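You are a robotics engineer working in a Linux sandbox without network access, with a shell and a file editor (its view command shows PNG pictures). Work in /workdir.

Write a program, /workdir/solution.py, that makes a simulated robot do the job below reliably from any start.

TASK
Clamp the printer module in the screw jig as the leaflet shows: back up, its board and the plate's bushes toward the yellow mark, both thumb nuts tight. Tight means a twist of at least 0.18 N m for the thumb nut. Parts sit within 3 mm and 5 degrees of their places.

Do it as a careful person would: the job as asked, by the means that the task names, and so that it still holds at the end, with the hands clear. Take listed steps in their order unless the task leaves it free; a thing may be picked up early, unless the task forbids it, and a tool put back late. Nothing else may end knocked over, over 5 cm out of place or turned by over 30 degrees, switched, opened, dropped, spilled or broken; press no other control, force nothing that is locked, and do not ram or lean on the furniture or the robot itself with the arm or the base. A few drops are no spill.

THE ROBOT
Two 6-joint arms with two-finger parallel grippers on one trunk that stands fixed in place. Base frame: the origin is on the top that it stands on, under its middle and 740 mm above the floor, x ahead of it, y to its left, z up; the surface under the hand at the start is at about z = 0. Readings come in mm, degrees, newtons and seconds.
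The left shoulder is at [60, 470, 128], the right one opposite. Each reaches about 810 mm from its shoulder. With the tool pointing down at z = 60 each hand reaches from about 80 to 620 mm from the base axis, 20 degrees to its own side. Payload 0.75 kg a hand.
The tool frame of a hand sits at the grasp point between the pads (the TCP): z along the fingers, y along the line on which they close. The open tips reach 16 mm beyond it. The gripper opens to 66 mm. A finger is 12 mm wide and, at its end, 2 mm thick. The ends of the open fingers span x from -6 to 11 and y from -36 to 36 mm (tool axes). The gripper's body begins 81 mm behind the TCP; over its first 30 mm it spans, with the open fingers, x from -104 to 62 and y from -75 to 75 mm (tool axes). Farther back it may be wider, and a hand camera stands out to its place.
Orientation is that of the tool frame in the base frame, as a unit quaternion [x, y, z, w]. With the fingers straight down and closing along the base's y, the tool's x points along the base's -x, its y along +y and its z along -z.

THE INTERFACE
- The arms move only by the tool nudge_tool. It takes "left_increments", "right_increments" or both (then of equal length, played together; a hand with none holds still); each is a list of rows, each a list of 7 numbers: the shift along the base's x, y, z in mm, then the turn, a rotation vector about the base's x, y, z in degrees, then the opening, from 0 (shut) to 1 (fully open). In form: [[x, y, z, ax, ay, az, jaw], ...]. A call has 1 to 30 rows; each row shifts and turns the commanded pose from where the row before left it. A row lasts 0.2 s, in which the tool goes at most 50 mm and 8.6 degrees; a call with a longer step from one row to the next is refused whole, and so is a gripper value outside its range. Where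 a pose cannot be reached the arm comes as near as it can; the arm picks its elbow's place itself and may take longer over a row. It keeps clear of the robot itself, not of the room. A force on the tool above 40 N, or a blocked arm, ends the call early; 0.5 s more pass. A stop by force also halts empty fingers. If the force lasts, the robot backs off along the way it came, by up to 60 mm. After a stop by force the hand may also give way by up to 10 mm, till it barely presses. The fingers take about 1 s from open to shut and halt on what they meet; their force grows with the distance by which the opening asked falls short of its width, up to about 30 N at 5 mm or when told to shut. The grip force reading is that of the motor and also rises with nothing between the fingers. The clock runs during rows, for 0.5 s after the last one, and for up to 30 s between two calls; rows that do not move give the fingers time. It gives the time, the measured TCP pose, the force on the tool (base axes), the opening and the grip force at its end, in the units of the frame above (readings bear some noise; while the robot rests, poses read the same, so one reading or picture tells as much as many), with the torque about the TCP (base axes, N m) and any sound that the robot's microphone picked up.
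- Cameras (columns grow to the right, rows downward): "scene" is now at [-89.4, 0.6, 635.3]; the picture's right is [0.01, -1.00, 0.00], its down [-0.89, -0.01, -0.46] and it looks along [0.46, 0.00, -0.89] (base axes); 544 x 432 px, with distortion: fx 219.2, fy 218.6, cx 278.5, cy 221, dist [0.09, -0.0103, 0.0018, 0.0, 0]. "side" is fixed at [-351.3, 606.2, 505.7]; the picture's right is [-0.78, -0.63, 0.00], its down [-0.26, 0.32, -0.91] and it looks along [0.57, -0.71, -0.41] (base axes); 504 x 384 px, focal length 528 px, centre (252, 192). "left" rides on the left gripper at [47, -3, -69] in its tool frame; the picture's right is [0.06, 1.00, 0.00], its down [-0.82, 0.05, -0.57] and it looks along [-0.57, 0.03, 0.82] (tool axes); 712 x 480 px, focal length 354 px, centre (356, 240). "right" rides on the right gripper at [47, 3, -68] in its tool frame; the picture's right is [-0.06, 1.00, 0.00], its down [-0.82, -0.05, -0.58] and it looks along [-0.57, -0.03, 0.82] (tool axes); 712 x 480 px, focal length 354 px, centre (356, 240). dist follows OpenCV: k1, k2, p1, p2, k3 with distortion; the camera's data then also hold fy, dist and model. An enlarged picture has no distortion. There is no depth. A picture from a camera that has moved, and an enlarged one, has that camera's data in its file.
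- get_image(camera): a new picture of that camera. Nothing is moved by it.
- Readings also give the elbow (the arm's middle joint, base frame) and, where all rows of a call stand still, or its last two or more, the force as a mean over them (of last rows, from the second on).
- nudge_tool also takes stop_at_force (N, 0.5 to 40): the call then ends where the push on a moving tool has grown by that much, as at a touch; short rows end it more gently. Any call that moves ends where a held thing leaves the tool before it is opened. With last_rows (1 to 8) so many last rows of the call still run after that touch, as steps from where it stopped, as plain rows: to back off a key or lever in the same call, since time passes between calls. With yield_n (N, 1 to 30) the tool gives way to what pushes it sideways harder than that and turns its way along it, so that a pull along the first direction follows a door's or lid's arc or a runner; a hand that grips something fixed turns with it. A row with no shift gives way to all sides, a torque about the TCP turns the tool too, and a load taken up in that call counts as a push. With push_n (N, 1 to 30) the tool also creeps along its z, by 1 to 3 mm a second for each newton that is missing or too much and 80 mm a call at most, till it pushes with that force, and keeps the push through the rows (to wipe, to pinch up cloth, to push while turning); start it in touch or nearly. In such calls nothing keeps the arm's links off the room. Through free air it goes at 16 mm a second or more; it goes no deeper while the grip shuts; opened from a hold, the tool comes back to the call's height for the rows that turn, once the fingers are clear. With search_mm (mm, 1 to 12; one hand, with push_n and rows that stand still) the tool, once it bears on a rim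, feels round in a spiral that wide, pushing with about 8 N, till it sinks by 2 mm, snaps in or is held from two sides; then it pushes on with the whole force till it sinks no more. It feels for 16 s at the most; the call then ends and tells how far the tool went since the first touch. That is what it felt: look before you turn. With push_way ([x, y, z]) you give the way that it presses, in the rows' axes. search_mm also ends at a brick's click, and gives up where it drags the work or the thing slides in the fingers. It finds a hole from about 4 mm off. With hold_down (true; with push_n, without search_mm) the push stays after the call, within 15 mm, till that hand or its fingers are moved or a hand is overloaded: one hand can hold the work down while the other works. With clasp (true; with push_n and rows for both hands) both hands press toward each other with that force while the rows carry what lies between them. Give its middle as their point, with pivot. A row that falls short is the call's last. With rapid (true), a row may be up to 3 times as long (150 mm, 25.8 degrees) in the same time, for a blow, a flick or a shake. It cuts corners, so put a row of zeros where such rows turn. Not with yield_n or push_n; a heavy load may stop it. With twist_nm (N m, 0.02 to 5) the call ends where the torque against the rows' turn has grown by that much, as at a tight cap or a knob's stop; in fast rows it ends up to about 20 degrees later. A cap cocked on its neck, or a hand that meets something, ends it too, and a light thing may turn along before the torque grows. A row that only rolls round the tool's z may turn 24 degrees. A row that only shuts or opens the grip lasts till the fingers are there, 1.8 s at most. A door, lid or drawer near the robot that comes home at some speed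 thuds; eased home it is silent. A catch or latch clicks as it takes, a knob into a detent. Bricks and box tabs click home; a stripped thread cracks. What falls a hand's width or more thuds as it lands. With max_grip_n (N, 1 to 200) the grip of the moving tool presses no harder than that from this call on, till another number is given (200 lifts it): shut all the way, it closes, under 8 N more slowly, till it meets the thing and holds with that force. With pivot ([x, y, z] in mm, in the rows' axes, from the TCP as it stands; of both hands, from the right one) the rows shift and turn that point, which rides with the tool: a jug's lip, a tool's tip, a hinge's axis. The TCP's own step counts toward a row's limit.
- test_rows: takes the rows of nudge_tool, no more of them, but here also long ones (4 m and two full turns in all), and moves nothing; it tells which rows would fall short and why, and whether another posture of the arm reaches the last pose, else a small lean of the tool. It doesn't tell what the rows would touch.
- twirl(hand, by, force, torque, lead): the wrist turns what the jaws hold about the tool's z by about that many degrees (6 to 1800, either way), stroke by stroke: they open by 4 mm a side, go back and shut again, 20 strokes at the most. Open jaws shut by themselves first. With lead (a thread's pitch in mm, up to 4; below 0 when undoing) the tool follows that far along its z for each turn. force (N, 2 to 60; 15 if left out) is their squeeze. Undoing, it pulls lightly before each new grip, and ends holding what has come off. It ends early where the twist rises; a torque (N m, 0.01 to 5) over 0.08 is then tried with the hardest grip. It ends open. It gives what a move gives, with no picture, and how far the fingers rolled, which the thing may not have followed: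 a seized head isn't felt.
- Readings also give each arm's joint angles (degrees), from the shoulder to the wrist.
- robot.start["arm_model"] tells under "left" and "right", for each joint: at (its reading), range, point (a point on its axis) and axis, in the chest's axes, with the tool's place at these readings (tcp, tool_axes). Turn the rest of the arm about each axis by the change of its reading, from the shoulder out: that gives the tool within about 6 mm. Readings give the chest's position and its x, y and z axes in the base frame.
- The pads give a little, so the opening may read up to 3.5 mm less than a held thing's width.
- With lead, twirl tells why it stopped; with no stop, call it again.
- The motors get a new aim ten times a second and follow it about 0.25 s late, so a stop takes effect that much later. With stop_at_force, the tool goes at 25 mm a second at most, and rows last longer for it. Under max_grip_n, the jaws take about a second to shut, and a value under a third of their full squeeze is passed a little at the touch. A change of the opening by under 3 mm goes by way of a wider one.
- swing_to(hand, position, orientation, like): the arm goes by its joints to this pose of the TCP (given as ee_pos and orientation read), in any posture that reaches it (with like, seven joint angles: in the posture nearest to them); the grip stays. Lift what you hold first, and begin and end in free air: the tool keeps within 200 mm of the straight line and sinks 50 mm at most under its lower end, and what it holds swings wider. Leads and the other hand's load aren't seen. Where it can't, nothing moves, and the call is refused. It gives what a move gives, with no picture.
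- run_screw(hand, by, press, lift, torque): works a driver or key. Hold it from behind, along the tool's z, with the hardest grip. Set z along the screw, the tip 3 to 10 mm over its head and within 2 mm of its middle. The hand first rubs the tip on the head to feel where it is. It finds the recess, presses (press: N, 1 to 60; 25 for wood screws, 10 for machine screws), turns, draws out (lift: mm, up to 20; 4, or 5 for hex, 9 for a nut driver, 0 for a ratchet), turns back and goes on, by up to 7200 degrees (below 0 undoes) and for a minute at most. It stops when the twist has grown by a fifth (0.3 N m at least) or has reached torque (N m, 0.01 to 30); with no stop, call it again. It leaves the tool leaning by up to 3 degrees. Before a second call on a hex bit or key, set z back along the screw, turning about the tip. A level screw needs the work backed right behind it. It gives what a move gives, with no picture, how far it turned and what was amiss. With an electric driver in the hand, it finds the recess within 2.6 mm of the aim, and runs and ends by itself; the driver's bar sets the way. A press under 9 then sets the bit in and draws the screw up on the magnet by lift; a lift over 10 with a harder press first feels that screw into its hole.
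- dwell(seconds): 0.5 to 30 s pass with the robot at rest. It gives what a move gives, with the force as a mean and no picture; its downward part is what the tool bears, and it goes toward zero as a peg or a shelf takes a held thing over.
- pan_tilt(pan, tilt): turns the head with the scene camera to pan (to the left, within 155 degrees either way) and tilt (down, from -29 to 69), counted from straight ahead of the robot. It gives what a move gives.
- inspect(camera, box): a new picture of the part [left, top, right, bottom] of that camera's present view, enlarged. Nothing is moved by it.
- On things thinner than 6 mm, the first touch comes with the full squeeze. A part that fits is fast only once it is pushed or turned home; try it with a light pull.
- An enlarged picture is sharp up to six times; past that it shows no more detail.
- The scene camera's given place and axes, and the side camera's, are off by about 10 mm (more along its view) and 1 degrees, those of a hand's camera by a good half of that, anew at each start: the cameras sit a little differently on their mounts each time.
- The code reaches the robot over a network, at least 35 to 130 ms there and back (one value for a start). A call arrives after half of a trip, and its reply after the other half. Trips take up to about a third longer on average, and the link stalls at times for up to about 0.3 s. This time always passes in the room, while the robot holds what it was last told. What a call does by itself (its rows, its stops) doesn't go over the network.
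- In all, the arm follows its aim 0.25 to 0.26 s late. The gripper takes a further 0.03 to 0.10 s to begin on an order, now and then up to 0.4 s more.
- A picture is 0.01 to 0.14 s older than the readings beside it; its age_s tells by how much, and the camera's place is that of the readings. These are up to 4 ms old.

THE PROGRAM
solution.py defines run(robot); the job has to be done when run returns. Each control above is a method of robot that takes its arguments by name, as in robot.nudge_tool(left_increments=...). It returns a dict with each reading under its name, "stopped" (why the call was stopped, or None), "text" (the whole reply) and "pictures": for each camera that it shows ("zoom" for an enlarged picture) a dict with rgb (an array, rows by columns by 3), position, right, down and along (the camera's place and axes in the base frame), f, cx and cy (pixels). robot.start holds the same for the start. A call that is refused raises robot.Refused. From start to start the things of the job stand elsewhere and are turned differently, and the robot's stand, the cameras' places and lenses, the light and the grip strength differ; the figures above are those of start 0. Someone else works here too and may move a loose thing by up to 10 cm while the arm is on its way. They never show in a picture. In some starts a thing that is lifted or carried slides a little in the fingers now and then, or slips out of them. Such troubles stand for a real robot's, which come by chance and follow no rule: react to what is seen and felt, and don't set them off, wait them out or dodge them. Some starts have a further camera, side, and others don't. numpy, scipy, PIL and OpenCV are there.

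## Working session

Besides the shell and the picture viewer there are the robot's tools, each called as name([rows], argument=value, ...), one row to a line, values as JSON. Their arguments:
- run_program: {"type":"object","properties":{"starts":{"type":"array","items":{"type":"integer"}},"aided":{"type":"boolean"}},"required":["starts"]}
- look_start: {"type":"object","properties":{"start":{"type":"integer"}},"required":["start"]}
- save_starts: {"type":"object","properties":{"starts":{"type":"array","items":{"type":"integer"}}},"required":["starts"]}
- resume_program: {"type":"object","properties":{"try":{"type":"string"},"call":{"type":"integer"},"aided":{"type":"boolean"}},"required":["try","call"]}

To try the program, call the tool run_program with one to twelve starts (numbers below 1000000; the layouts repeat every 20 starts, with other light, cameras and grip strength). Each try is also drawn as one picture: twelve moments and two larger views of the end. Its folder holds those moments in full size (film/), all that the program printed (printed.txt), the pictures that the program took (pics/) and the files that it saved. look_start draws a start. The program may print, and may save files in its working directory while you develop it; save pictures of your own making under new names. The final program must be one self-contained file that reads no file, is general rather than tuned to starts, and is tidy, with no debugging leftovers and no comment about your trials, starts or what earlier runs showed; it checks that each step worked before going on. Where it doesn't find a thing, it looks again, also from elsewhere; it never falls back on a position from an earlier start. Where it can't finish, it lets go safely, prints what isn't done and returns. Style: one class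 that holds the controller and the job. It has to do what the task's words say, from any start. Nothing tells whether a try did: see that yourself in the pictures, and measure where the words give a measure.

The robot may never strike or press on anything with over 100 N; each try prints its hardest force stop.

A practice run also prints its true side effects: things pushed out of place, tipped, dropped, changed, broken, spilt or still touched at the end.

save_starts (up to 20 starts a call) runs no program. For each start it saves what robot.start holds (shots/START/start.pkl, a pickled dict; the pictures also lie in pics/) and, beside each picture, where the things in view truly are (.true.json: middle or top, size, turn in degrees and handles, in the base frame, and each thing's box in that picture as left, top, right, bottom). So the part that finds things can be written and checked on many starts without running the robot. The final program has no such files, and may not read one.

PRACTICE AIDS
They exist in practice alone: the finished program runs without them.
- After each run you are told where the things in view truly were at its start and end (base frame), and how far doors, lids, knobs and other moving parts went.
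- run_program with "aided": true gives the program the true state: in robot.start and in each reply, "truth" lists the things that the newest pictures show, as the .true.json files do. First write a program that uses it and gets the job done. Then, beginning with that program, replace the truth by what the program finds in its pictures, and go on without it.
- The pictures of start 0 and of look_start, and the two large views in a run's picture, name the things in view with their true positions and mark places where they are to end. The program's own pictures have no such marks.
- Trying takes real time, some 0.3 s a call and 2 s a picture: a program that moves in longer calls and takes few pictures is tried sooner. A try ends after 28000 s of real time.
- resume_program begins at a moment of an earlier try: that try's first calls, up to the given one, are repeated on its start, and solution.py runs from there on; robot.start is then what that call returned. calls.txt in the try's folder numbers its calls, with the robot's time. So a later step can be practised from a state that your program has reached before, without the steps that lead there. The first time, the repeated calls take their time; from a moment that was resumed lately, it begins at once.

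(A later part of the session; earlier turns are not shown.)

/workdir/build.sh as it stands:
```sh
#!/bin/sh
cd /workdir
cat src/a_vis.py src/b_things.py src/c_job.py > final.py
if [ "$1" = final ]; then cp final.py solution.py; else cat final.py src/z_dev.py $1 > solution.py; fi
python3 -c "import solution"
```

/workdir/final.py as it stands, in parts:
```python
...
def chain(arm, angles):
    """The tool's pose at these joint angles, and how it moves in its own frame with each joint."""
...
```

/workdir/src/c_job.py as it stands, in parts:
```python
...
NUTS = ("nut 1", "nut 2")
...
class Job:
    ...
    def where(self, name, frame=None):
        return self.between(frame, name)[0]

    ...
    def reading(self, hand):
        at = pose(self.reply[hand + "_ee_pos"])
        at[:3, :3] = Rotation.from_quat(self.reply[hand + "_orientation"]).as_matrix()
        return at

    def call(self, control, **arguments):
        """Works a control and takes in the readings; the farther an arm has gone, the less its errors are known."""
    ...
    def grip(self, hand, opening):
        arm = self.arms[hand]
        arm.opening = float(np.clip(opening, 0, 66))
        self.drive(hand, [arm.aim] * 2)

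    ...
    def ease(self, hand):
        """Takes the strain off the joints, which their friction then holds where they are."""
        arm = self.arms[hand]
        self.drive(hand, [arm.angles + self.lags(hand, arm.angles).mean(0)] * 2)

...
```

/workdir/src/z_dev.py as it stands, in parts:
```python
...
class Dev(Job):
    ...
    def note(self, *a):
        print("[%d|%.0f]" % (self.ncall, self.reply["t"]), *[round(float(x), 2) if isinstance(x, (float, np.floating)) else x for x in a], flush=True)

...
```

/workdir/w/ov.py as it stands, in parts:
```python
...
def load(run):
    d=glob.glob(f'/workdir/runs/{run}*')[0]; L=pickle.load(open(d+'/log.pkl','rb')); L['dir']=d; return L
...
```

```bash
cd /workdir; sed -n 1,420p src/c_job.py
```

```text
# ---------------------------------------------------------------- the controller and the job

HANDS = ("left", "right")
NUTS = ("nut 1", "nut 2")
LOOSE = ("nest", "module", "plate") + NUTS
FRAMES = HANDS + ("head", "left camera", "right camera", "scene camera", "jig", "leaflet") + LOOSE
SLOT = {name: slice(6 * n, 6 * n + 6) for n, name in enumerate(FRAMES)}
PARK = {"left": pose((340, 370, 236)) @ DOWN, "right": pose((340, -370, 236)) @ DOWN}
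TRAVEL = 112.0      # height of the TCP that clears the jig with a thing in hand
RELAY = 4.0         # the cost of a move above which the part is first put down elsewhere
ON_TABLE = spread((12, 12, 0.2), (0.1, 0.1, 6))

# By how many degrees friction and sag keep each joint's aim off it after it has turned down, and up.
LAGS = np.array([[-0.12, -0.47, -0.85, -0.17, -0.25, -0.15], [0.12, -0.12, 0.1, 0.17, 0.25, 0.15]])
SHOULDER_LAG = 0.0042       # more degrees for each mm of reach, when it lifts


def kind_of(name):
    return KINDS[name.split()[0]]


class Job:
    """Keeps one estimate of where the hands, the cameras and the things are, and does the job with it.

    Each frame hangs on a parent by a pose; a hand's unknowns are the errors of its joint readings.
    Every picture corrects them all, by their joint covariance."""

    def __init__(self, robot):
        self.robot, self.reply = robot, robot.start
        self.parent, self.within, self.done = {}, {}, {}
        self.doubt = np.zeros((6 * len(FRAMES), 6 * len(FRAMES)))
        self.arms = {hand: self.new_arm(hand) for hand in HANDS}
        self.overview = self.masks = None
        self.put("head", None, np.eye(4), spread(0, 0))
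        self.put("scene camera", "head", np.eye(4), spread(10, 1))
        for hand, arm in self.arms.items():
            self.put(hand + " camera", hand, arm.mount, spread((3.5, 3.5, 7), 0.4))
            self.loosen(hand, np.diag(np.radians([2.5] * 6) ** 2))

    def new_arm(self, hand):
        start = self.robot.start
        model, chest = start["arm_model"][hand], np.array(start["chest position"])
        axes, tool = np.array(model["axis"])[JOINTS], pose(model["tcp"] + chest)
        tool[:3, :3] = Rotation.from_matrix(np.transpose(model["tool_axes"])).as_matrix()
        lens = prepare(start["pictures"][hand])
        arm = SimpleNamespace(points=np.array(model["point"])[JOINTS] + chest, tool=tool,
                              axes=axes / np.linalg.norm(axes, axis=1)[:, None], rest=np.radians(model["at"])[JOINTS],
                              limits=np.radians(model["range"])[JOINTS], offsets=np.zeros(6), habit=np.zeros((2, 6)),
                              opening=66.0, width=start[hand + "_grip_width"], lens=lens,
                              mount=inv(self.reading(hand)) @ lens.given)
        arm.angles = arm.aim = solve(arm, self.reading(hand), arm.rest)
        return arm

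    # ------------------------------------------------------------ the estimate

    def locate(self, name):
        """A frame's pose in the base frame, and how it moves with the unknowns."""
        slope = np.zeros((6, len(self.doubt)))
        if name is None:
            return np.eye(4), slope
        if name in HANDS:
            arm = self.arms[name]
            at, slope[:, SLOT[name]] = chain(arm, arm.angles + arm.offsets)
            return at, slope
        at, slope = self.locate(self.parent[name])
        slope = adjoint(inv(self.within[name])) @ slope
        slope[:, SLOT[name]] += np.eye(6)
        return at @ self.within[name], slope

    def between(self, frame, name):
        """The pose of name in frame, and how it moves with the unknowns."""
        (first, first_slope), (second, second_slope) = self.locate(frame), self.locate(name)
        at = inv(first) @ second
        return at, second_slope - adjoint(inv(at)) @ first_slope

    def where(self, name, frame=None):
        return self.between(frame, name)[0]

    def loosen(self, name, doubt):
        self.doubt[SLOT[name], SLOT[name]] += doubt

    def put(self, name, parent, at, doubt):
        """Forgets what was known of a frame and sets it anew."""
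        self.parent[name], self.within[name] = parent, at
        self.doubt[SLOT[name]] = self.doubt[:, SLOT[name]] = 0
        self.loosen(name, doubt)

    def forget(self, name):
        self.parent.pop(name, None)
        self.within.pop(name, None)

    def hang(self, name, parent, doubt):
        """From now on a thing moves with this parent; the change may have shifted it by the doubt."""
        change = np.eye(len(self.doubt))
        at, change[SLOT[name]] = self.between(parent, name)
        self.parent[name], self.within[name] = parent, at
        self.doubt = change @ self.doubt @ change.T
        self.loosen(name, doubt)

    def expect(self, frame, name):
        """Where name should be seen in frame, the doubt about that, and the gain for what is seen."""
        at, slope = self.between(frame, name)
        doubt = slope @ self.doubt @ slope.T + spread(0.15, 0.12)
        return at, doubt, self.doubt @ slope.T @ np.linalg.inv(doubt), slope

    def learn(self, frame, name, seen):
        """Takes in a fit of name in frame."""
        guess, doubt, gain, slope = self.expect(frame, name)
        shift = slope @ gain @ np.linalg.solve(np.linalg.inv(doubt) + seen.info, seen.pull)
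        for _ in range(3):
            at, _, step_gain, _ = self.expect(frame, name)
            step = step_gain @ twist(inv(at) @ guess @ pose(shift[:3], shift[3:]))
            for hand, arm in self.arms.items():
                arm.offsets = arm.offsets + step[SLOT[hand]]
            for other in self.within:
                self.within[other] = self.within[other] @ pose(step[SLOT[other]][:3], step[SLOT[other]][3:])
        _, doubt, gain, _ = self.expect(frame, name)
        self.doubt -= gain @ (doubt - np.linalg.inv(np.linalg.inv(doubt) + seen.info)) @ gain.T
        self.doubt = (self.doubt + self.doubt.T) / 2

    # ------------------------------------------------------------ seeing

    def model(self, name):
        if name in HANDS:
            return fingers(self.arms[name].width)
        return LEAFLET if name == "leaflet" else kind_of(name).model

    def picture(self, camera, part=None):
        """A new view from a camera, or of a part of its picture, enlarged."""
        if part is None:
            view = prepare(self.robot.get_image(camera=camera)["pictures"][camera])
        else:
            view = prepare(self.robot.inspect(camera=camera, box=[int(edge) for edge in part])["pictures"]["zoom"])
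        view.camera = camera + " camera"
        if camera == "scene":
            self.within["head"] = view.given
        return view

    def examine(self, view, name):
        """The fit of a thing in a view, near where it is expected."""
        guess, doubt = self.expect(view.camera, name)[:2]
        doubt = doubt + spread(0.6, 0.5)
        near = [other for other in HANDS + ("jig",) + LOOSE if other != name and (
            view.camera == other + " camera"
            or other in self.within and np.linalg.norm(self.where(other, name)[:3, 3]) < 200)]
        model, others = self.model(name), [(self.model(other), self.where(other, view.camera)) for other in near]
        seen = fit(view, model, guess, doubt, others, reach=6, start=rough(view, model, guess, doubt, others))
        miss = twist(inv(guess) @ seen.at)
        seen.surprise = np.sqrt(miss @ np.linalg.solve(doubt, miss))
        seen.good = seen.support > 0.55 and seen.count >= 16 and seen.surprise < 7
        return seen

    def sight(self, view, name):
        """Whether the view shows a thing about where it is expected; if so, the estimate takes it in."""
        seen = self.examine(view, name)
        if seen.good:
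            self.learn(view.camera, name, seen)
        return seen.good

    def close_view(self, point):
        """An enlarged view from the head of what is round a point."""
        x, y = project(self.overview, apply(self.where(None, "scene camera"), point))
        half = np.array([1.26, 1]) * 125 * self.overview.f / np.linalg.norm(point - self.where("head")[:3, 3])
        x, y = np.clip((x, y), half, self.overview.size - half)
        return self.picture("scene", (x - half[0], y - half[1], x + half[0], y + half[1]))

    def find(self, name):
        """Finds a thing on the table among the patches of its colour in the overview."""
        kind, best = kind_of(name), None
        twins = [self.where(other)[:2, 3] for other in self.within if name in NUTS and other in NUTS]
        for x, y, turn, _ in patches(self.masks, kind.colour, kind.size):
            if best is not None and best[0] > 0.7 or any(np.hypot(*(twin - (x, y))) < 24 for twin in twins):
                continue
            view = self.close_view(np.array([x, y, 10]))
            for extra in kind.turns:
                guess = level(x, y, 0, turn + extra) @ pose((0, -7.5 * (name == "plate"), 0))
                self.put(name, None, guess, ON_TABLE)
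                seen = self.examine(view, name)
                spot = (self.where(view.camera) @ seen.at)[:2, 3]
                if seen.good and (best is None or seen.support > best[0]) and all(
                        np.hypot(*(twin - spot)) > 20 for twin in twins):
                    best = seen.support, guess, seen
        if best is None:
            self.forget(name)
            return False
        self.put(name, None, best[1], ON_TABLE)
        self.learn("scene camera", name, best[2])
        return True

    def survey(self, names):
        """With the hands out of the way, finds these things with the head camera, from other angles if need be."""
        for hand in HANDS:
            self.park(hand)
        for name in names:
            self.forget(name)
        for pan, tilt in ((0, 60), (25, 55), (-25, 55), (0, 69)):
            self.call("pan_tilt", pan=pan, tilt=tilt)
            self.overview = self.picture("scene")
            self.masks = colour_masks(self.overview, self.where("scene camera"))
            for x, y, turn, _ in patches(self.masks, "pale", (20, 400), front=True)[:1]:
                self.put("leaflet", None, level(x, y, 0, turn), spread(0, 0))
            names = [name for name in names if not self.find(name)]
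            if not names:
                break

    def calibrate(self, hand):
        """Learns from the look of the fingers how the hand's camera really sits."""
        for opening in (20, 66):
            self.grip(hand, opening)
            self.sight(self.picture(hand), hand)

    # ------------------------------------------------------------ moving

    def reading(self, hand):
        at = pose(self.reply[hand + "_ee_pos"])
        at[:3, :3] = Rotation.from_quat(self.reply[hand + "_orientation"]).as_matrix()
        return at

    def call(self, control, **arguments):
        """Works a control and takes in the readings; the farther an arm has gone, the less its errors are known."""
        self.reply = getattr(self.robot, control)(**arguments)
        for hand, arm in self.arms.items():
            moved = twist(inv(chain(arm, arm.angles)[0]) @ self.reading(hand))
            drift = 0.15 ** 2 * np.linalg.norm(moved[:3]) / 100 + 0.1 ** 2 * np.linalg.norm(moved[3:])
            self.loosen(hand, np.eye(6) * np.radians(1) ** 2 * drift)
            read = np.radians(self.reply[hand + "_joint angles"])[JOINTS]
            angles = solve(arm, self.reading(hand), read)
            arm.angles, arm.width = read if angles is None else angles, self.reply[hand + "_grip_width"]
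        return self.reply

    def posture(self, hand, target, bend=27):
        """The joint readings with which the tool truly is at the target, or None if that is out of easy reach."""
        arm = self.arms[hand]
        angles = solve(arm, target, arm.rest)
        if angles is None:
            return None
        angles = angles - arm.offsets
        within = np.all(np.abs(angles - arm.limits.mean(1)) < np.ptp(arm.limits, axis=1) / 2 - np.radians(5))
        return angles if within and angles[2] > np.radians(bend) and abs(angles[3]) < 1.3 else None

    def lags(self, hand, angles):
        """How far each joint's aim is off it after it has turned down, and after it has turned up."""
        arm, lags = self.arms[hand], LAGS.copy()
        wrist = apply(chain(arm, angles)[0] @ inv(arm.tool), arm.points[4])
        lags[0, 1] -= SHOULDER_LAG * np.hypot(*(wrist - arm.points[1])[:2])
        return np.radians(lags) + arm.habit

    def drive(self, hand, aims, **options):
        """Leads the arm's aim through these joint angles, a row each or as many as it takes. Whether none stopped."""
        arm, rows = self.arms[hand], []
        poses = [chain(arm, angles)[0] for angles in [arm.aim] + aims]
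        for a, b in zip(poses, poses[1:]):
            row = np.r_[b[:3, 3] - a[:3, 3], np.degrees(a[:3, :3] @ twist(inv(a) @ b)[3:])]
            parts = int(max(np.linalg.norm(row[:3]) / 48, np.linalg.norm(row[3:]) / 8.4)) + 1
            rows += [[*row / parts, arm.opening / 66]] * parts
        for first in range(0, len(rows), 30):
            if self.call("nudge_tool", **{hand + "_increments": rows[first:first + 30]}, **options)["stopped"]:
                arm.aim = arm.angles
                return False
        arm.aim = aims[-1]
        return True

    def follow(self, hand, path, free=True):
        """Leads the joints along a path, each aimed ahead by its lag; moves in free air refine the lags."""
        arm, aims, each = self.arms[hand], [], np.arange(6)
        last, lag, way, run = arm.angles, arm.aim - arm.angles, np.zeros(6, int), np.zeros(6)
        for angles in path:
            moves, up = np.abs(angles - last) > np.radians(0.06), (angles > last).astype(int)
            run = np.where(moves, run * (up == way) + np.abs(angles - last), run)
            way, last = np.where(moves, up, way), np.where(moves, angles, last)
            lag = np.where(run > 0, self.lags(hand, angles)[way, each], lag)
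            aims.append(angles + lag)
        whole = self.drive(hand, aims + aims[-1:])
        if whole and free:
            short = np.clip(path[-1] - arm.angles, -0.006, 0.006)
            arm.habit[way, each] += 0.4 * short * np.minimum(1, run / np.radians(0.5))
        return whole

    def step(self, hand, target, speed=35, free=True):
        """One straight move toward a true pose. Gives what is left to go."""
        arm, want = self.arms[hand], self.posture(hand, target, bend=16)
        if want is None:
            raise RuntimeError(f"the {hand} hand cannot reach where it has to go")
        start, miss, path = arm.angles, want - arm.angles, []
        ends = [chain(arm, angles)[0][:3, 3] for angles in (start, want)]
        rows = int(1.5 * max(np.linalg.norm(ends[1] - ends[0]) / speed, np.degrees(np.abs(miss).max()) / 7)) + 2
        for share in (1 - np.cos(np.linspace(0, np.pi, rows + 1)[1:])) / 2:
            at = chain(arm, start + share * miss)[0]
            at[:3, 3] = ends[0] + share * (ends[1] - ends[0])
            angles = solve(arm, at, start + share * miss)
            path.append(start + share * miss if angles is None else angles)
        if not self.follow(hand, path, free) and free:
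            raise RuntimeError(f"the {hand} arm was stopped")
        return self.left_to(hand, target)

    def left_to(self, hand, target):
        """The shift and the turn, in the base's axes, from the finger tips to where the target puts them."""
        at = self.where(hand)
        return np.r_[apply(target, TIP) - apply(at, TIP), np.degrees(at[:3, :3] @ twist(inv(at) @ target)[3:])]

    def go(self, hand, target, within=1.0, tries=4, speed=35):
        """Moves straight to a true pose, again and again until the hand is within so many mm of it."""
        for _ in range(tries):
            if np.linalg.norm(self.left_to(hand, target) * (1, 1, 0.4, 0.6, 0.6, 0.8)) < within:
                break
            self.step(hand, target, speed)

    def travel(self, hand, target, within=3.0):
        """Goes to a true pose by way of a height that clears the things on the table."""
        at = self.where(hand)
        if np.linalg.norm(self.left_to(hand, target)[[0, 1, 5]]) > 25:
            for corner in (at, target):
                if corner[2, 3] < TRAVEL - 5:
                    self.go(hand, self.feasible(hand, raised(corner, TRAVEL - corner[2, 3])), 6, 2)
        self.go(hand, target, within)

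    def park(self, hand):
        if np.linalg.norm(self.left_to(hand, PARK[hand])[:3]) > 60:
            self.travel(hand, PARK[hand], 10)

    def swing(self, hand, at):
        """Swings the arm to a pose as read, which also makes its aim known."""
        arm = self.arms[hand]
        self.call("swing_to", hand=hand, position=at[:3, 3].tolist(),
                  orientation=Rotation.from_matrix(at[:3, :3]).as_quat().tolist())
        arm.aim = solve(arm, at, arm.angles)

    def feasible(self, hand, target):
        """The target, leaning toward the shoulder as far as is needed to reach it."""
        toward = self.arms[hand].points[1] - target[:3, 3]
        axis = np.cross((0, 0, 1), toward) / np.hypot(*toward[:2])
        for lean in np.radians(np.arange(0, 41, 4)):
            at = pose(target[:3, 3]) @ pose(turn=axis * lean) @ pose(-target[:3, 3]) @ target
            if self.posture(hand, at) is not None:
                return at
        return target

    def grip(self, hand, opening):
        arm = self.arms[hand]
        arm.opening = float(np.clip(opening, 0, 66))
        self.drive(hand, [arm.aim] * 2)

    def jog(self, hand, turn):
        """Turns single joints a little while friction holds the others; one that has stuck is pulled on harder."""
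        arm = self.arms[hand]
        (down, up), lag = self.lags(hand, arm.angles), arm.aim - arm.angles
        lag = np.where(turn > 0, np.maximum(lag, up), np.where(turn < 0, np.minimum(lag, down), lag))
        if not self.drive(hand, [arm.angles + lag + share * turn for share in (0.3, 0.7, 1, 1)]):
            raise RuntimeError(f"the {hand} arm was stopped")

    def ease(self, hand):
        """Takes the strain off the joints, which their friction then holds where they are."""
        arm = self.arms[hand]
        self.drive(hand, [arm.angles + self.lags(hand, arm.angles).mean(0)] * 2)

    # ------------------------------------------------------------ planning

    def clearance(self, target, opening, without):
        """How far the hand at this pose stays from everything but this thing."""
        points = apply(target, hand_points(opening))
        gaps = [gap_to(self.model(name), apply(inv(self.where(name)), points)) for name in ("jig", "leaflet") + LOOSE
                if name in self.within and name != without]
        return min(gaps + [gap_to(ROBOT, points), points[:, 2].min() + 3])

    def strain(self, hand, target, opening, without):
        """A cost for working at this pose: it grows with a straight elbow, a wound-up wrist and things nearby."""
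        low = self.posture(hand, target)
        high = None if low is None else self.posture(hand, raised(target, 28), 20)
        if high is None:
            return np.inf
        tight = max(0, 8 - self.clearance(target, opening, without))
        return max(0, 55 - np.degrees(high[2])) / 10 + (low[5] / 2.4) ** 4 + tight ** 2 / 20

    def plan(self, name, at, frame, places, options):
        """The cheapest move that takes a thing from this pose to one of the places in the frame."""
        kind, base, known = kind_of(name), self.where(frame), {}
        best = SimpleNamespace(cost=np.inf)
        for hand in HANDS:
            for grasp, cost in options:
                if cost < best.cost:
                    cost += self.strain(hand, at @ grasp, kind.opening, name)
                for place in places if cost < best.cost else ():
                    key = hand, tuple((place @ grasp).round(3).flat)
                    if key not in known:
                        known[key] = self.strain(hand, base @ place @ grasp, kind.width + 6, name)
                    if cost + known[key] < best.cost:
                        best = SimpleNamespace(cost=cost + known[key], hand=hand, name=name, grasp=grasp, frame=frame,
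                                               place=place)
        return best

    def spots(self, name):
        """Poses for a thing on free mat, where both hands reach best."""
        mat = cv2.medianBlur(self.masks["mat"].astype(np.uint8), 5)
        free = cv2.distanceTransform(mat, cv2.DIST_L2, 5) * GRID > np.hypot(*kind_of(name).size) / 2 + 18
        reach = np.max([np.linalg.norm(TABLE - arm.points[1, :2], axis=2) for arm in self.arms.values()], 0)
        reach[~free | (np.linalg.norm(TABLE, axis=2) < 125)] = np.inf
        found = []
        while len(found) < 3 and np.isfinite(reach.min()):
            found.append(TABLE[np.unravel_index(reach.argmin(), reach.shape)])
            reach[np.linalg.norm(TABLE - found[-1], axis=2) < 50] = np.inf
        return [level(*spot, 0, turn) for spot in found for turn in range(0, 360, 45)]

    def next_move(self):
        """The move that brings the next part to the jig, or first to where a hand can take it there."""
        left = [name for name in LOOSE if name not in self.done]
        kind = kind_of(left[0])
        if left[0] in NUTS:
            studs = [[stud @ level(0, 0, 0, turn) for turn in range(0, 360, 30)] for stud in kind.places
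                     if all(stud[0, 3] != place[0, 3] for place in self.done.values())]
            choices = [list(zip(order, studs)) for order in (left, left[::-1])[:len(left)]]
        else:
            choices = [[(left[0], kind.places)]]
        if not all(name in self.within for name, _ in choices[0]):
            raise RuntimeError(f"the {left[0].split()[0]} is nowhere to be seen")
        plans = [[(self.plan(name, self.where(name), "jig", places, kind.grasps), name, places)
                  for name, places in choice] for choice in choices]
        direct, name, places = min(min(plans, key=lambda plan: sum(min(move.cost, 2 * RELAY) for move, _, _ in plan)),
                                   key=lambda entry: entry[0].cost)
```

```bash
cd /workdir; sed -n '421,$p' src/c_job.py; cat src/z_dev.py
```

```text
        if direct.cost < RELAY:
            return direct
        self.survey(left)
        spots = self.spots(name)
        onward = [self.plan(name, spot, "jig", places, kind.grasps).cost for spot in spots]
        spots = [spot for spot, cost in zip(spots, onward) if cost < min(min(onward) + 1, direct.cost - RELAY / 2)]
        relay = self.plan(name, self.where(name), None, spots, kind.grasps + kind.lifts)
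        if min(relay.cost, direct.cost) > 4 * RELAY:
            raise RuntimeError(f"no hand can take the {name} to the jig")
        return relay if relay.cost + RELAY / 2 < direct.cost else direct

    # ------------------------------------------------------------ handling

    def pick(self, move):
        """Takes a thing from where it lies, looking at it on the way down."""
        hand, name = move.hand, move.name
        self.park(HANDS[hand == "left"])
        self.arms[hand].opening = kind_of(name).opening
        for height, back in ((130, 35), (65, 20), (30, 0)):
            target = self.where(name) @ move.grasp
            self.travel(hand, self.feasible(hand, raised(target, height, back * target[:2, 0])), 1.5 + height / 25)
            if not self.sight(self.picture(hand), name):
                raise RuntimeError(f"the {name} is not where it was")
        target = self.where(name) @ move.grasp
        self.go(hand, raised(target, 22), 1.5, 3, 15)
        self.go(hand, target, 1.5, 3, 10)
        self.ease(hand)
        self.grip(hand, 0)
        self.hang(name, hand, spread(1.2, 1.5))
        self.go(hand, raised(self.where(hand), 25), 3, 1, 12)
        self.check_hold(move, self.picture(hand))

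    def check_hold(self, move, view):
        """Makes sure that the thing is still in the hand; the estimate follows it if it has slid."""
        if abs(self.arms[move.hand].width - kind_of(move.name).width) < 7:
            for doubt in (spread(0.3, 0.4), spread(4, 6)):
                self.loosen(move.name, doubt)
                if self.sight(view, move.name):
                    return
        raise RuntimeError(f"the {move.name} is not in the hand")

    def look_down(self, move):
        """A look at the held thing and the jig."""
        view = self.picture(move.hand)
        self.check_hold(move, view)
        self.sight(view, "jig")
        if "plate" in self.done:
            self.sight(view, "plate")

    def over(self, move, up=0.0, across=(0, 0)):
        """The tool's pose that brings the held thing above its place."""
        return raised(self.where(move.frame) @ move.place @ self.where(move.hand, move.name), up, across)

    def height(self, move):
        return self.where(move.name, move.frame)[2, 3] - move.place[2, 3]

    def lookouts(self, move, up):
        """Two shifts from above a thing's place from which the camera sees most of the jig past the held thing."""
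        hand, rated = move.hand, []
        mount = self.where(hand + " camera", hand)
        others = [(self.model(hand), inv(mount)), (self.model(move.name), self.where(move.name, hand + " camera"))]
        for across in [(reach * np.cos(a), reach * np.sin(a)) for reach in (40, 80) for a in np.arange(8) * np.pi / 4]:
            at = self.over(move, up, across)
            if self.posture(hand, at) is not None and self.clearance(at, 66, move.name) > 8:
                fixed = [(self.model(other), inv(at @ mount) @ self.where(other)) for other in self.done]
                line = outline(self.arms[hand].lens, JIG, inv(at @ mount) @ self.where("jig"), others + fixed, step=12)
                extent = np.linalg.det(np.cov(line.points[:, :2].T)) ** 0.25 if len(line.points) > 8 else 0
                rated.append((len(line.points) * extent / (1 + np.hypot(*across) / 200), across))
        rated = [across for _, across in sorted(rated, reverse=True)]
        return [a for a in rated if np.hypot(*np.subtract(a, rated[0])) > 60][:1] + rated[:1]

    def approach(self, move):
        """Brings the held thing over its place in the jig, by way of looks from around it."""
        up = max(STUD_TOP + 16 - move.place[2, 3], 26)
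        for n, across in enumerate(self.lookouts(move, up) + [(0, 0)]):
            (self.go if n else self.travel)(move.hand, self.feasible(move.hand, self.over(move, up, across)), 4)
            self.look_down(move)

    def trim(self, move, up, shift):
        """Turns the wrist's joints till the shoulder alone will bring the held thing to this height over its place."""
        for _ in range(8):
            at, slope = self.between(move.frame, move.name)
            miss = twist(inv(at) @ raised(move.place, up, shift)) * (1, 1, 1, 1, 1, move.name not in NUTS)
            turn = np.linalg.solve(slope[[0, 1, 2, 5], SLOT[move.hand]][:, [1, 3, 4, 5]], miss[[0, 1, 2, 5]])[1:]
            turn *= np.abs(turn) > np.radians((0.11, 0.1, 0.25))
            self.note("    trim", miss * DEG, np.degrees(turn))
            if not turn.any():
                break
            self.jog(move.hand, np.r_[0, 0, 0, turn])

    def lower(self, move, up):
        """Lowers the held thing by the shoulder alone to this height. Whether it got there without bearing."""
        arm = self.arms[move.hand]
        for _ in range(14):
            gap = self.height(move) - up
            strain = (arm.aim - arm.angles - self.lags(move.hand, arm.angles)[1])[1]
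            self.note("    lower", self.off(move), np.degrees(strain), self.reply[move.hand + "_contact_force"])
            if gap < 0.5 or strain > np.radians(1):
                break
            rate = -self.locate(move.name)[1][2, SLOT[move.hand]][1]
            self.jog(move.hand, np.eye(6)[1] * min(gap + 0.5, 4) / rate)
        return gap < 0.5

    def seat(self, move):
        """Lowers the held thing straight till it bears on its place."""
        height = self.height(move)
        for up in np.linspace(height, 2, int(height / 8) + 2)[1:] if height > 4 else ():
            if self.step(move.hand, self.over(move, up), 8, free=False)[2] < -5:
                break
        self.lower(move, -5)

    def insert(self, move):
        """Leads the held thing into its place; where it meets a rim, lifts it, looks again and tries beside."""
        entry = kind_of(move.name).entry
        for shift in [(0, 0)] * 2 + [(0.8 * np.cos(a), 0.8 * np.sin(a)) for a in np.arange(6) * 2.4]:
            self.go(move.hand, self.over(move, entry + 5), 1.6, 3, 15)
            self.look_down(move)
            self.trim(move, entry, shift)
            if self.lower(move, entry - 3.5) or move.name in NUTS:
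                self.seat(move)
                if self.height(move) < 3 or move.name in NUTS:
                    return
            self.note("blocked", self.off(move))
            self.ease(move.hand)
        raise RuntimeError(f"the {move.name} does not go into its place")

    def off(self, move):
        return twist(inv(move.place) @ self.where(move.name, move.frame)) * (1, 1, 1, 57.3, 57.3, 57.3)

    def release(self, move):
        """Eases off, opens and draws the hand up."""
        hand = move.hand
        self.ease(hand)
        self.hang(move.name, move.frame, spread(0.7, 0.7))
        self.grip(hand, kind_of(move.name).opening)
        self.go(hand, raised(self.where(hand), 20), 3, 1, 8)
        self.go(hand, self.feasible(hand, raised(self.where(hand), max(10, TRAVEL - self.where(hand)[2, 3]))), 4, 1)

    def set_down(self, move):
        """Puts the held thing on the table."""
        self.travel(move.hand, self.feasible(move.hand, self.over(move, 25)))
        self.check_hold(move, self.picture(move.hand))
        self.seat(move)
        self.release(move)
        at = self.where(move.name)
        self.put(move.name, None, level(*at[:2, 3], 0, np.degrees(np.arctan2(at[1, 0], at[0, 0]))), ON_TABLE)

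    def install(self, move):
        hand, name = move.hand, move.name
        self.approach(move)
        self.insert(move)
        if name in NUTS:
            self.checkpoint("nut")
            self.note("nut at", self.off(move))
            self.look_down(move)
            for _ in range(3):
                self.call("twirl", hand=hand, by=1800, force=20, torque=0.3, lead=1.0)
                self.note("nut at", self.off(move))
                self.picture(hand)
                if "twist" in self.reply["text"]:
                    break
            self.arms[hand].aim = self.arms[hand].angles
            self.arms[hand].opening = self.arms[hand].width
        self.release(move)
        view = self.picture(hand)
        self.sight(view, "jig")
        self.loosen(name, spread(2, 2))
        self.sight(view, name)
        self.note("placed", name, self.off(move))
        self.done[name] = move.place

    def work(self):
        for hand in HANDS:
            self.swing(hand, PARK[hand])
        self.survey(("jig",) + LOOSE)
        for hand in HANDS:
            self.calibrate(hand)
        for _ in range(12):
            left = [name for name in LOOSE if name not in self.done]
            if not left:
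                break
            try:
                move = self.next_move()
                self.pick(move)
                (self.install if move.frame else self.set_down)(move)
            except RuntimeError as trouble:
                self.note("TROUBLE", trouble)
                if any(parent in HANDS for name, parent in self.parent.items() if name in LOOSE):
                    for camera in HANDS + ("scene",):
                        self.picture(camera)
                    return
                self.survey(left)
        for hand in HANDS:
            self.park(hand)


def run(robot):
    Job(robot).work()


# ================================================================ development only
import pickle, time, traceback
np.set_printoptions(precision=2, suppress=True, linewidth=200)
DEG = np.array([1, 1, 1, 57.3, 57.3, 57.3])


class Dev(Job):
    def __init__(self, robot):
        self.log, self.fits, self.npic, self.ncall, self.truth = [], [], 0, 0, robot.start.get("truth")
        super().__init__(robot)

    def note(self, *a):
        print("[%d|%.0f]" % (self.ncall, self.reply["t"]), *[round(float(x), 2) if isinstance(x, (float, np.floating)) else x for x in a], flush=True)

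    def call(self, control, **k):
        self.ncall += 1
        r = super().call(control, **k)
        self.log.append(dict(n=self.ncall, name=control, k=k, r={a: b for a, b in r.items() if a != "pictures"}))
        if r["stopped"]:
            self.note("STOPPED", r["stopped"])
        if control == "twirl" or "push_n" in k or "sound" in r["text"] or "heard" in r["text"]:
            self.note(control, [l for l in r["text"].split("\n") if not l.startswith(("left", "right", "chest", "head", "t:"))])
        return r

    def picture(self, camera, part=None):
        self.ncall += 1
        v = super().picture(camera, part)
        v.n = self.ncall
        cv2.imwrite("v%03d.jpg" % v.n, v.rgb[..., ::-1].round().astype(np.uint8), [1, 97])
        return v

    def examine(self, view, name):
        guess, doubt = self.expect(view.camera, name)[:2]
        s = super().examine(view, name)
        self.fits.append(dict(n=view.n, name=name, camera=view.camera, f=view.f, centre=view.centre, given=view.given, guess=guess, doubt=doubt, seen=s,
                              frames={o: self.where(o, view.camera) for o in list(self.within) + list(HANDS) + [None]}, parent=dict(self.parent),
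                              widths={h: a.width for h, a in self.arms.items()}))
        if view.camera != "scene camera" or s.support > 0.5:
            self.note("  see", name, view.camera[0], "sup", s.support, "n", s.count, "sur", s.surprise, twist(inv(guess) @ s.at) * DEG, "" if s.good else "BAD")
        return s

    def step(self, hand, target, speed=35, free=True):
        before = self.left_to(hand, target)
        left = super().step(hand, target, speed, free)
        if VERBOSE:
            a = self.arms[hand]
            self.note("    step", hand[0], "%.1f" % np.linalg.norm(before[:3]), "left", left, "lag", np.degrees(a.aim - a.angles), "F", self.reply[hand + "_contact_force"])
        return left

    def drive(self, hand, aims, **k):
        a = self.arms[hand]; q0, aim0 = a.angles, a.aim
        ok = super().drive(hand, aims, **k)
        self.log[-1].update(hand=hand, q0=q0, aim0=aim0, q=a.angles, aim=a.aim, habit=a.habit.copy(), opts=k)
        return ok

    def checkpoint(self, tag):
        state = {k: v for k, v in self.__dict__.items() if k not in ("robot", "log", "fits", "reply")}
        pickle.dump(state, open("state_%d.pkl" % self.ncall, "wb"))
        self.note("checkpoint", tag)

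    def grip(self, hand, opening):
        super().grip(hand, opening)
        self.note("grip", hand, opening, "->", self.arms[hand].width, self.reply[hand + "_finger_force"])

    def next_move(self):
        t = time.time()
        m = super().next_move()
        self.note("PLAN", m.name, self.where(m.name)[:3, 3], m.hand, "cost", m.cost, "grasp", m.grasp[:3, 3], m.grasp[:3, 0], "to", m.frame, m.place[:3, 3], "%.1fs" % (time.time() - t))
        return m

    def finish(self):
        for h, a in self.arms.items():
            self.note(h, "offsets", np.degrees(a.offsets), "mount", twist(inv(a.mount) @ self.within[h + " camera"]) * DEG)
        pickle.dump(dict(log=self.log, fits=self.fits), open("log.pkl", "wb"))


VERBOSE = True


def run(robot):
    job = Dev(robot)
    try:
        job.work()
    except Exception:
        traceback.print_exc()
        print(traceback.format_exc())
    job.finish()
```

```bash
cd /workdir; cat src/x1.py; ls runs/009_start0 | head -80; ls -la runs/009_start0/state_154.pkl; sed -n '145,170p' runs/009_start0/calls.txt | cut -c1-250; grep -v "  step\|  see" runs/009_start0/printed.txt | tail -40 | cut -c1-300
```

```text
def run(robot):
    j = Dev(robot); out = []
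    rng = np.random.default_rng(1)
    for n, (x, y, z, yaw) in enumerate([(240, 370, 236, 0), (280, 130, 140, 40), (150, 200, 130, -70), (370, 130, 150, 100)]):
        for h, s in (("left", 1), ("right", -1)):
            T = level(x, s * y, z, s * -yaw) @ DOWN; a = j.arms[h]
            if n > 0: j.call("swing_to", hand=HANDS[h == "left"], position=PARK[HANDS[h == "left"]][:3, 3].tolist(), orientation=[0, 1, 0, 0])
            j.call("swing_to", hand=h, position=T[:3, 3].tolist(), orientation=Rotation.from_matrix(T[:3, :3]).as_quat().tolist())
            if n == 0: print(j.reply["text"][-400:])
            q0 = a.aim = solve(a, T, a.angles); print(h, n, "q", np.degrees(q0), "lag after swing", np.degrees(a.aim - a.angles))
            res = []
            for sg in (1, -1, 1, -1):
                d = sg * np.radians([1.5, 2.5, -2, 2, 2, 2]); p = a.aim
                j.drive(h, [p + (q0 + d - p) * k for k in (0.4, 0.7, 0.9, 1, 1)]); res.append(np.degrees(a.aim - a.angles))
            j.call("dwell", seconds=4); creep = np.degrees(a.aim - a.angles) - res[-1]
            res = np.array(res); print("    centre", res.mean(0), "W", (res[::2] - res[1::2]).mean(0) * [1, 1, -1, 1, 1, 1], "rep", np.abs(res[:2] - res[2:]).max(0), "creep", creep)
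calls.txt
film
film.png
log.pkl
pics
printed.txt
solution.py
state_154.pkl
v004.jpg
v005.jpg
v006.jpg
v007.jpg
v008.jpg
v009.jpg
v010.jpg
v012.jpg
v014.jpg
v016.jpg
v018.jpg
v020.jpg
v023.jpg
v025.jpg
v031.jpg
v034.jpg
v036.jpg
v038.jpg
v040.jpg
v056.jpg
v058.jpg
v060.jpg
v062.jpg
v068.jpg
v071.jpg
v073.jpg
v075.jpg
v077.jpg
v093.jpg
v096.jpg
v098.jpg
v100.jpg
v106.jpg
v109.jpg
v111.jpg
v113.jpg
v115.jpg
v128.jpg
v130.jpg
v132.jpg
v134.jpg
v140.jpg
v143.jpg
v145.jpg
v147.jpg
v149.jpg
v155.jpg
v157.jpg
v159.jpg
v161.jpg
-rw-r--r-- 1 agent agent 24405594 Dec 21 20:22 runs/009_start0/state_154.pkl
145 200.5 s get_image
146 202.5 s nudge_tool
147 202.6 s get_image
148 204.5 s nudge_tool
149 204.6 s get_image
150 206.7 s nudge_tool
151 208.0 s nudge_tool
152 209.4 s nudge_tool
153 210.8 s nudge_tool
154 212.0 s nudge_tool
155 212.2 s get_image
156 277.1 s twirl
157 277.1 s get_image
158 344.3 s twirl
159 344.4 s get_image
160 398.0 s twirl
161 398.1 s get_image
162 399.6 s nudge_tool
163 401.2 s nudge_tool
164 403.2 s nudge_tool
    self.go(hand, raised(self.where(hand), 20), 3, 1, 8)
    ~~~~~~~^^^^^^^^^^^^^^^^^^^^^^^^^^^^^^^^^^^^^^^^^^^^^
  File "solution.py", line 757, in go
    self.step(hand, target, speed)
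    ~~~~~~~~~^^^^^^^^^^^^^^^^^^^^^
  File "solution.py", line 1113, in step
    left = super().step(hand, target, speed, free)
  File "solution.py", line 734, in step
    raise RuntimeError(f"the {hand} hand cannot reach where it has to go")
RuntimeError: the right hand cannot reach where it has to go

During handling of the above exception, another exception occurred:

Traceback (most recent call last):
  File "solution.py", line 1152, in run
    job.work()
    ~~~~~~~~^^
  File "solution.py", line 1061, in work
    self.survey(left)
    ~~~~~~~~~~~^^^^^^
  File "solution.py", line 644, in survey
    self.park(hand)
    ~~~~~~~~~^^^^^^
  File "solution.py", line 770, in park
    self.travel(hand, PARK[hand], 10)
    ~~~~~~~~~~~^^^^^^^^^^^^^^^^^^^^^^
  File "solution.py", line 765, in travel
    self.go(hand, self.feasible(hand, raised(corner, TRAVEL - corner[2, 3])), 6, 2)
    ~~~~~~~^^^^^^^^^^^^^^^^^^^^^^^^^^^^^^^^^^^^^^^^^^^^^^^^^^^^^^^^^^^^^^^^^^^^^^^^
  File "solution.py", line 757, in go
    self.step(hand, target, speed)
    ~~~~~~~~~^^^^^^^^^^^^^^^^^^^^^
  File "solution.py", line 1113, in step
    left = super().step(hand, target, speed, free)
  File "solution.py", line 744, in step
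    raise RuntimeError(f"the {hand} arm was stopped")
RuntimeError: the right arm was stopped

[164|403] left offsets [-1.5  -0.53  0.96  2.4   3.11 -1.07] mount [ 1.25  3.14 11.33  0.19  0.69 -0.03]
[164|403] right offsets [-0.92 -0.9   0.73  4.91 -0.67  2.52] mount [ 0.95 -3.59  0.71  0.1   0.16  0.35]
```

```bash
cd /workdir; cat > w/mkstate.py <<'EOF'
"""usage: mkstate.py RUN CALL -> writes src/state.py with the small state embedded (development only)"""
import pickle, sys, base64, zlib, numpy as np
s = pickle.load(open(f"runs/{sys.argv[1]}/state_{sys.argv[2]}.pkl", "rb"))
for a in s["arms"].values():
    a.lens.rgb = a.lens.tints = None
s["overview"].rgb = s["overview"].tints = None
s["masks"] = {"mat": s["masks"]["mat"].astype(np.uint8)}
b = base64.b64encode(zlib.compress(pickle.dumps(s))).decode()
open("src/state.py", "w").write(f'''

def restored(robot):
    import base64, zlib
    job = Dev.__new__(Dev)
    job.__dict__.update(pickle.loads(zlib.decompress(base64.b64decode("{b}"))))
    job.robot, job.reply, job.log, job.fits = robot, robot.start, [], []
    return job
''')
print(len(b))
EOF
python3 w/mkstate.py 009_start0 154
cat > src/x2.py <<'EOF'

def run(robot):
    j = restored(robot); hand = "right"; arm = j.arms[hand]
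    name = [n for n in NUTS if j.parent[n] == hand][0]
    def tell(tag, pic=False):
        r = j.reply
        j.note(tag, "tcp", j.where(hand, "jig")[:3, 3], "q7 %.1f" % np.degrees(arm.angles[5]), "lag", np.degrees(arm.aim - arm.angles), "F", r[hand + "_contact_force"], "T", r[hand + "_torque"], "w", arm.width, r[hand + "_finger_force"])
        if pic:
            j.ncall += 1
            p = robot.get_image(camera=hand)
            cv2.imwrite("v%03d.jpg" % j.ncall, np.asarray(p["pictures"][hand]["rgb"])[..., ::-1])
            print("      ", [(t["name"], t.get("middle"), t.get("turn")) for t in p["truth"] if "nut" in t["name"] or "jig" in t["name"] or "plate" in t["name"]])
    def roll(to, rate, **opt):
        by = to - np.degrees(arm.aim[5]); n = int(abs(by) / rate) + 1
        z = chain(arm, arm.aim)[0][:3, 2]
        r = j.call("nudge_tool", **{hand + "_increments": [[0, 0, 0, *(z * by / n), arm.opening / 66]] * n}, **opt)
        arm.aim = arm.aim.copy(); arm.aim[5] = np.radians(to)
        if r["stopped"]:
            print(r["text"])
        return not r["stopped"]
    j.call("dwell", seconds=0.5)
    print(j.robot.start.get("truth"))
    tell("start", True)
    for n in range(12):
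        ok = roll(150, 12, twist_nm=0.25)
        tell("stroke %d" % n, True)
        if not ok:
            break
        if n == 0:
            j.ease(hand); tell("eased")
        j.grip(hand, 38); tell("open")
        roll(-150, 22); tell("back")
        j.grip(hand, 0); tell("shut")
    j.call("dwell", seconds=1); tell("dwell")
    for n in range(10):
        z = j.reading(hand)[:3, 2]
        j.call("nudge_tool", **{hand + "_increments": [[0, 0, 0, *(z * 1.0), 0]] + [[0] * 7] * 2})
        tell("more", n % 3 == 0)
        if abs(j.reply[hand + "_torque"][2]) > 0.6:
            break
    j.call("nudge_tool", **{hand + "_increments": [[0] * 6 + [0.7]] * 2}); tell("open", True)
    j.call("nudge_tool", **{hand + "_increments": [[0, 0, 10, 0, 0, 0, 0.7]] * 6}); tell("up", True)
EOF
cat src/state.py src/x2.py > w/extra.py; ./build.sh w/extra.py
```

```text
42124
```

resume_program(try="009_start0", call=154, aided=true)

```text
start 0: the program ran to its end; ended at 375 s after 82 calls; force stops 1, the hardest at 40 N; side effects: none; picture: runs/010_start0/film.png
truly, at the start (base frame, mm): module nest middle [175.0, 164.0, 11.0], turned -137.0 degrees; bare printer module middle [300.0, 241.0, 16.0], turned 87.0 degrees; guide plate middle [329.0, -197.0, 11.0], turned -39.0 degrees; thumb nut middle [115.0, -110.0, 8.0], turned 167.0 degrees; thumb nut middle [367.0, -41.0, 8.0], turned 12.0 degrees; screw jig leaflet middle [531.0, 17.0, 133.0], turned -91.0 degrees; solder reel middle [465.0, -410.0, 15.0], turned 130.0 degrees; top case middle [265.0, 500.0, 16.0], turned -88.0 degrees; pink display cloth middle [544.0, 438.0, 20.0]
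truly, at the end (base frame, mm): module nest middle [265.0, 10.0, 23.0], turned -90.0 degrees; bare printer module middle [268.0, 10.0, 33.0], turned 90.0 degrees; guide plate middle [272.0, 10.0, 60.0], turned -90.0 degrees; thumb nut middle [115.0, -110.0, 8.0], turned 167.0 degrees; thumb nut middle [265.0, -48.0, 69.0], turned 161.0 degrees; screw jig leaflet middle [531.0, 17.0, 133.0], turned -91.0 degrees; top case middle [265.0, 500.0, 16.0], turned -88.0 degrees; pink display cloth middle [544.0, 438.0, 20.0]; printer cover middle [415.0, 610.0, 18.0], turned -86.0 degrees; display middle [315.0, 625.0, 5.0], turned -93.0 degrees; keypad middle [220.0, 625.0, 7.0], turned -85.0 degrees; solder reel middle [465.0, -410.0, 15.0], turned 130.0 degrees
7 -147.4 lag [-0.64 -1.1   3.34  1.03 -4.28 -2.55] F [2.5, 6.4, 3.7] T [-0.24, 0.15, 0.01] w 0.0 23.7
       [('guide plate', None, None), ('thumb nut', None, None), ('thumb nut', None, None), ('screw jig leaflet', None, None)]
[221|361] more tcp [ 51.35   0.15 101.05] q7 -146.2 lag [-0.67 -1.11  3.32  1.09 -4.25 -3.82] F [-2.4, -5.5, -0.9] T [0.19, -0.06, 0.08] w 0.0 23.5
[222|362] more tcp [ 51.36   0.16 101.15] q7 -145.5 lag [-0.67 -1.02  3.2   1.1  -4.1  -4.53] F [-2.4, -5.4, 0.0] T [0.19, -0.06, 0.03] w 0.0 23.4
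[223|364] more tcp [ 51.25   0.26 101.16] q7 -144.3 lag [-0.65 -1.09  3.32  1.07 -4.22 -5.69] F [-1.8, -4.7, -0.4] T [0.2, -0.01, 0.03] w 0.0 23.2
       [('guide plate', None, None), ('thumb nut', None, None), ('thumb nut', None, None), ('screw jig leaflet', None, None)]
[225|365] more tcp [ 51.24   0.25 101.16] q7 -143.5 lag [-0.64 -1.13  3.38  1.05 -4.29 -6.51] F [-1.4, -4.4, -0.9] T [0.19, -0.06, 0.07] w 0.0 23.8
[226|366] more tcp [ 51.15   0.25 101.14] q7 -142.6 lag [-0.68 -1.13  3.38  1.12 -4.26 -7.4 ] F [-2.0, -5.3, -0.5] T [0.21, -0.02, 0.06] w 0.0 23.5
[227|367] more tcp [ 51.14   0.26 101.17] q7 -141.4 lag [-0.64 -1.12  3.37  1.03 -4.24 -8.65] F [-2.4, -5.6, -1.9] T [0.18, -0.04, 0.06] w 0.0 23.6
       [('guide plate', None, None), ('thumb nut', None, None), ('thumb nut', None, None), ('screw jig leaflet', None, None)]
[229|369] more tcp [ 51.05   0.26 101.15] q7 -140.4 lag [-0.67 -1.13  3.38  1.1  -4.24 -9.65] F [-1.0, -3.5, 0.4] T [0.13, 0.04, 0.03] w 0.0 23.6
[230|370] more tcp [ 51.04   0.36 101.26] q7 -139.6 lag [ -0.65  -1.16   3.46   1.08  -4.32 -10.45] F [-2.1, -5.3, -0.5] T [0.21, -0.03, 0.0] w 0.0 24.0
[231|371] more tcp [ 51.03   0.37 101.18] q7 -138.3 lag [ -0.61  -1.16   3.44   0.99  -4.29 -11.68] F [-0.9, -0.1, 0.6] T [0.14, -0.06, 0.07] w 0.0 23.5
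       [('guide plate', None, None), ('thumb nut', None, None), ('thumb nut', None, None), ('screw jig leaflet', None, None)]
[233|373] open tcp [ 51.06   0.36 101.04] q7 -138.2 lag [ -0.68  -1.18   3.44   1.15  -4.3  -11.78] F [-1.4, -1.4, 0.6] T [-0.01, 0.05, 0.01] w 46.0 0.1
       [('guide plate', None, None), ('thumb nut', None, None), ('thumb nut', None, None), ('screw jig leaflet', None, None)]
[235|374] up tcp [ 50.63   0.84 144.58] q7 -139.1 lag [ -0.72  -1.39  12.14   1.27 -14.84 -10.92] F [-0.2, -0.3, -5.6] T [0.31, -0.06, 0.0] w 46.0 0.0
       [('guide plate', None, None), ('thumb nut', None, None), ('thumb nut', None, None), ('screw jig leaflet', None, None)]
```

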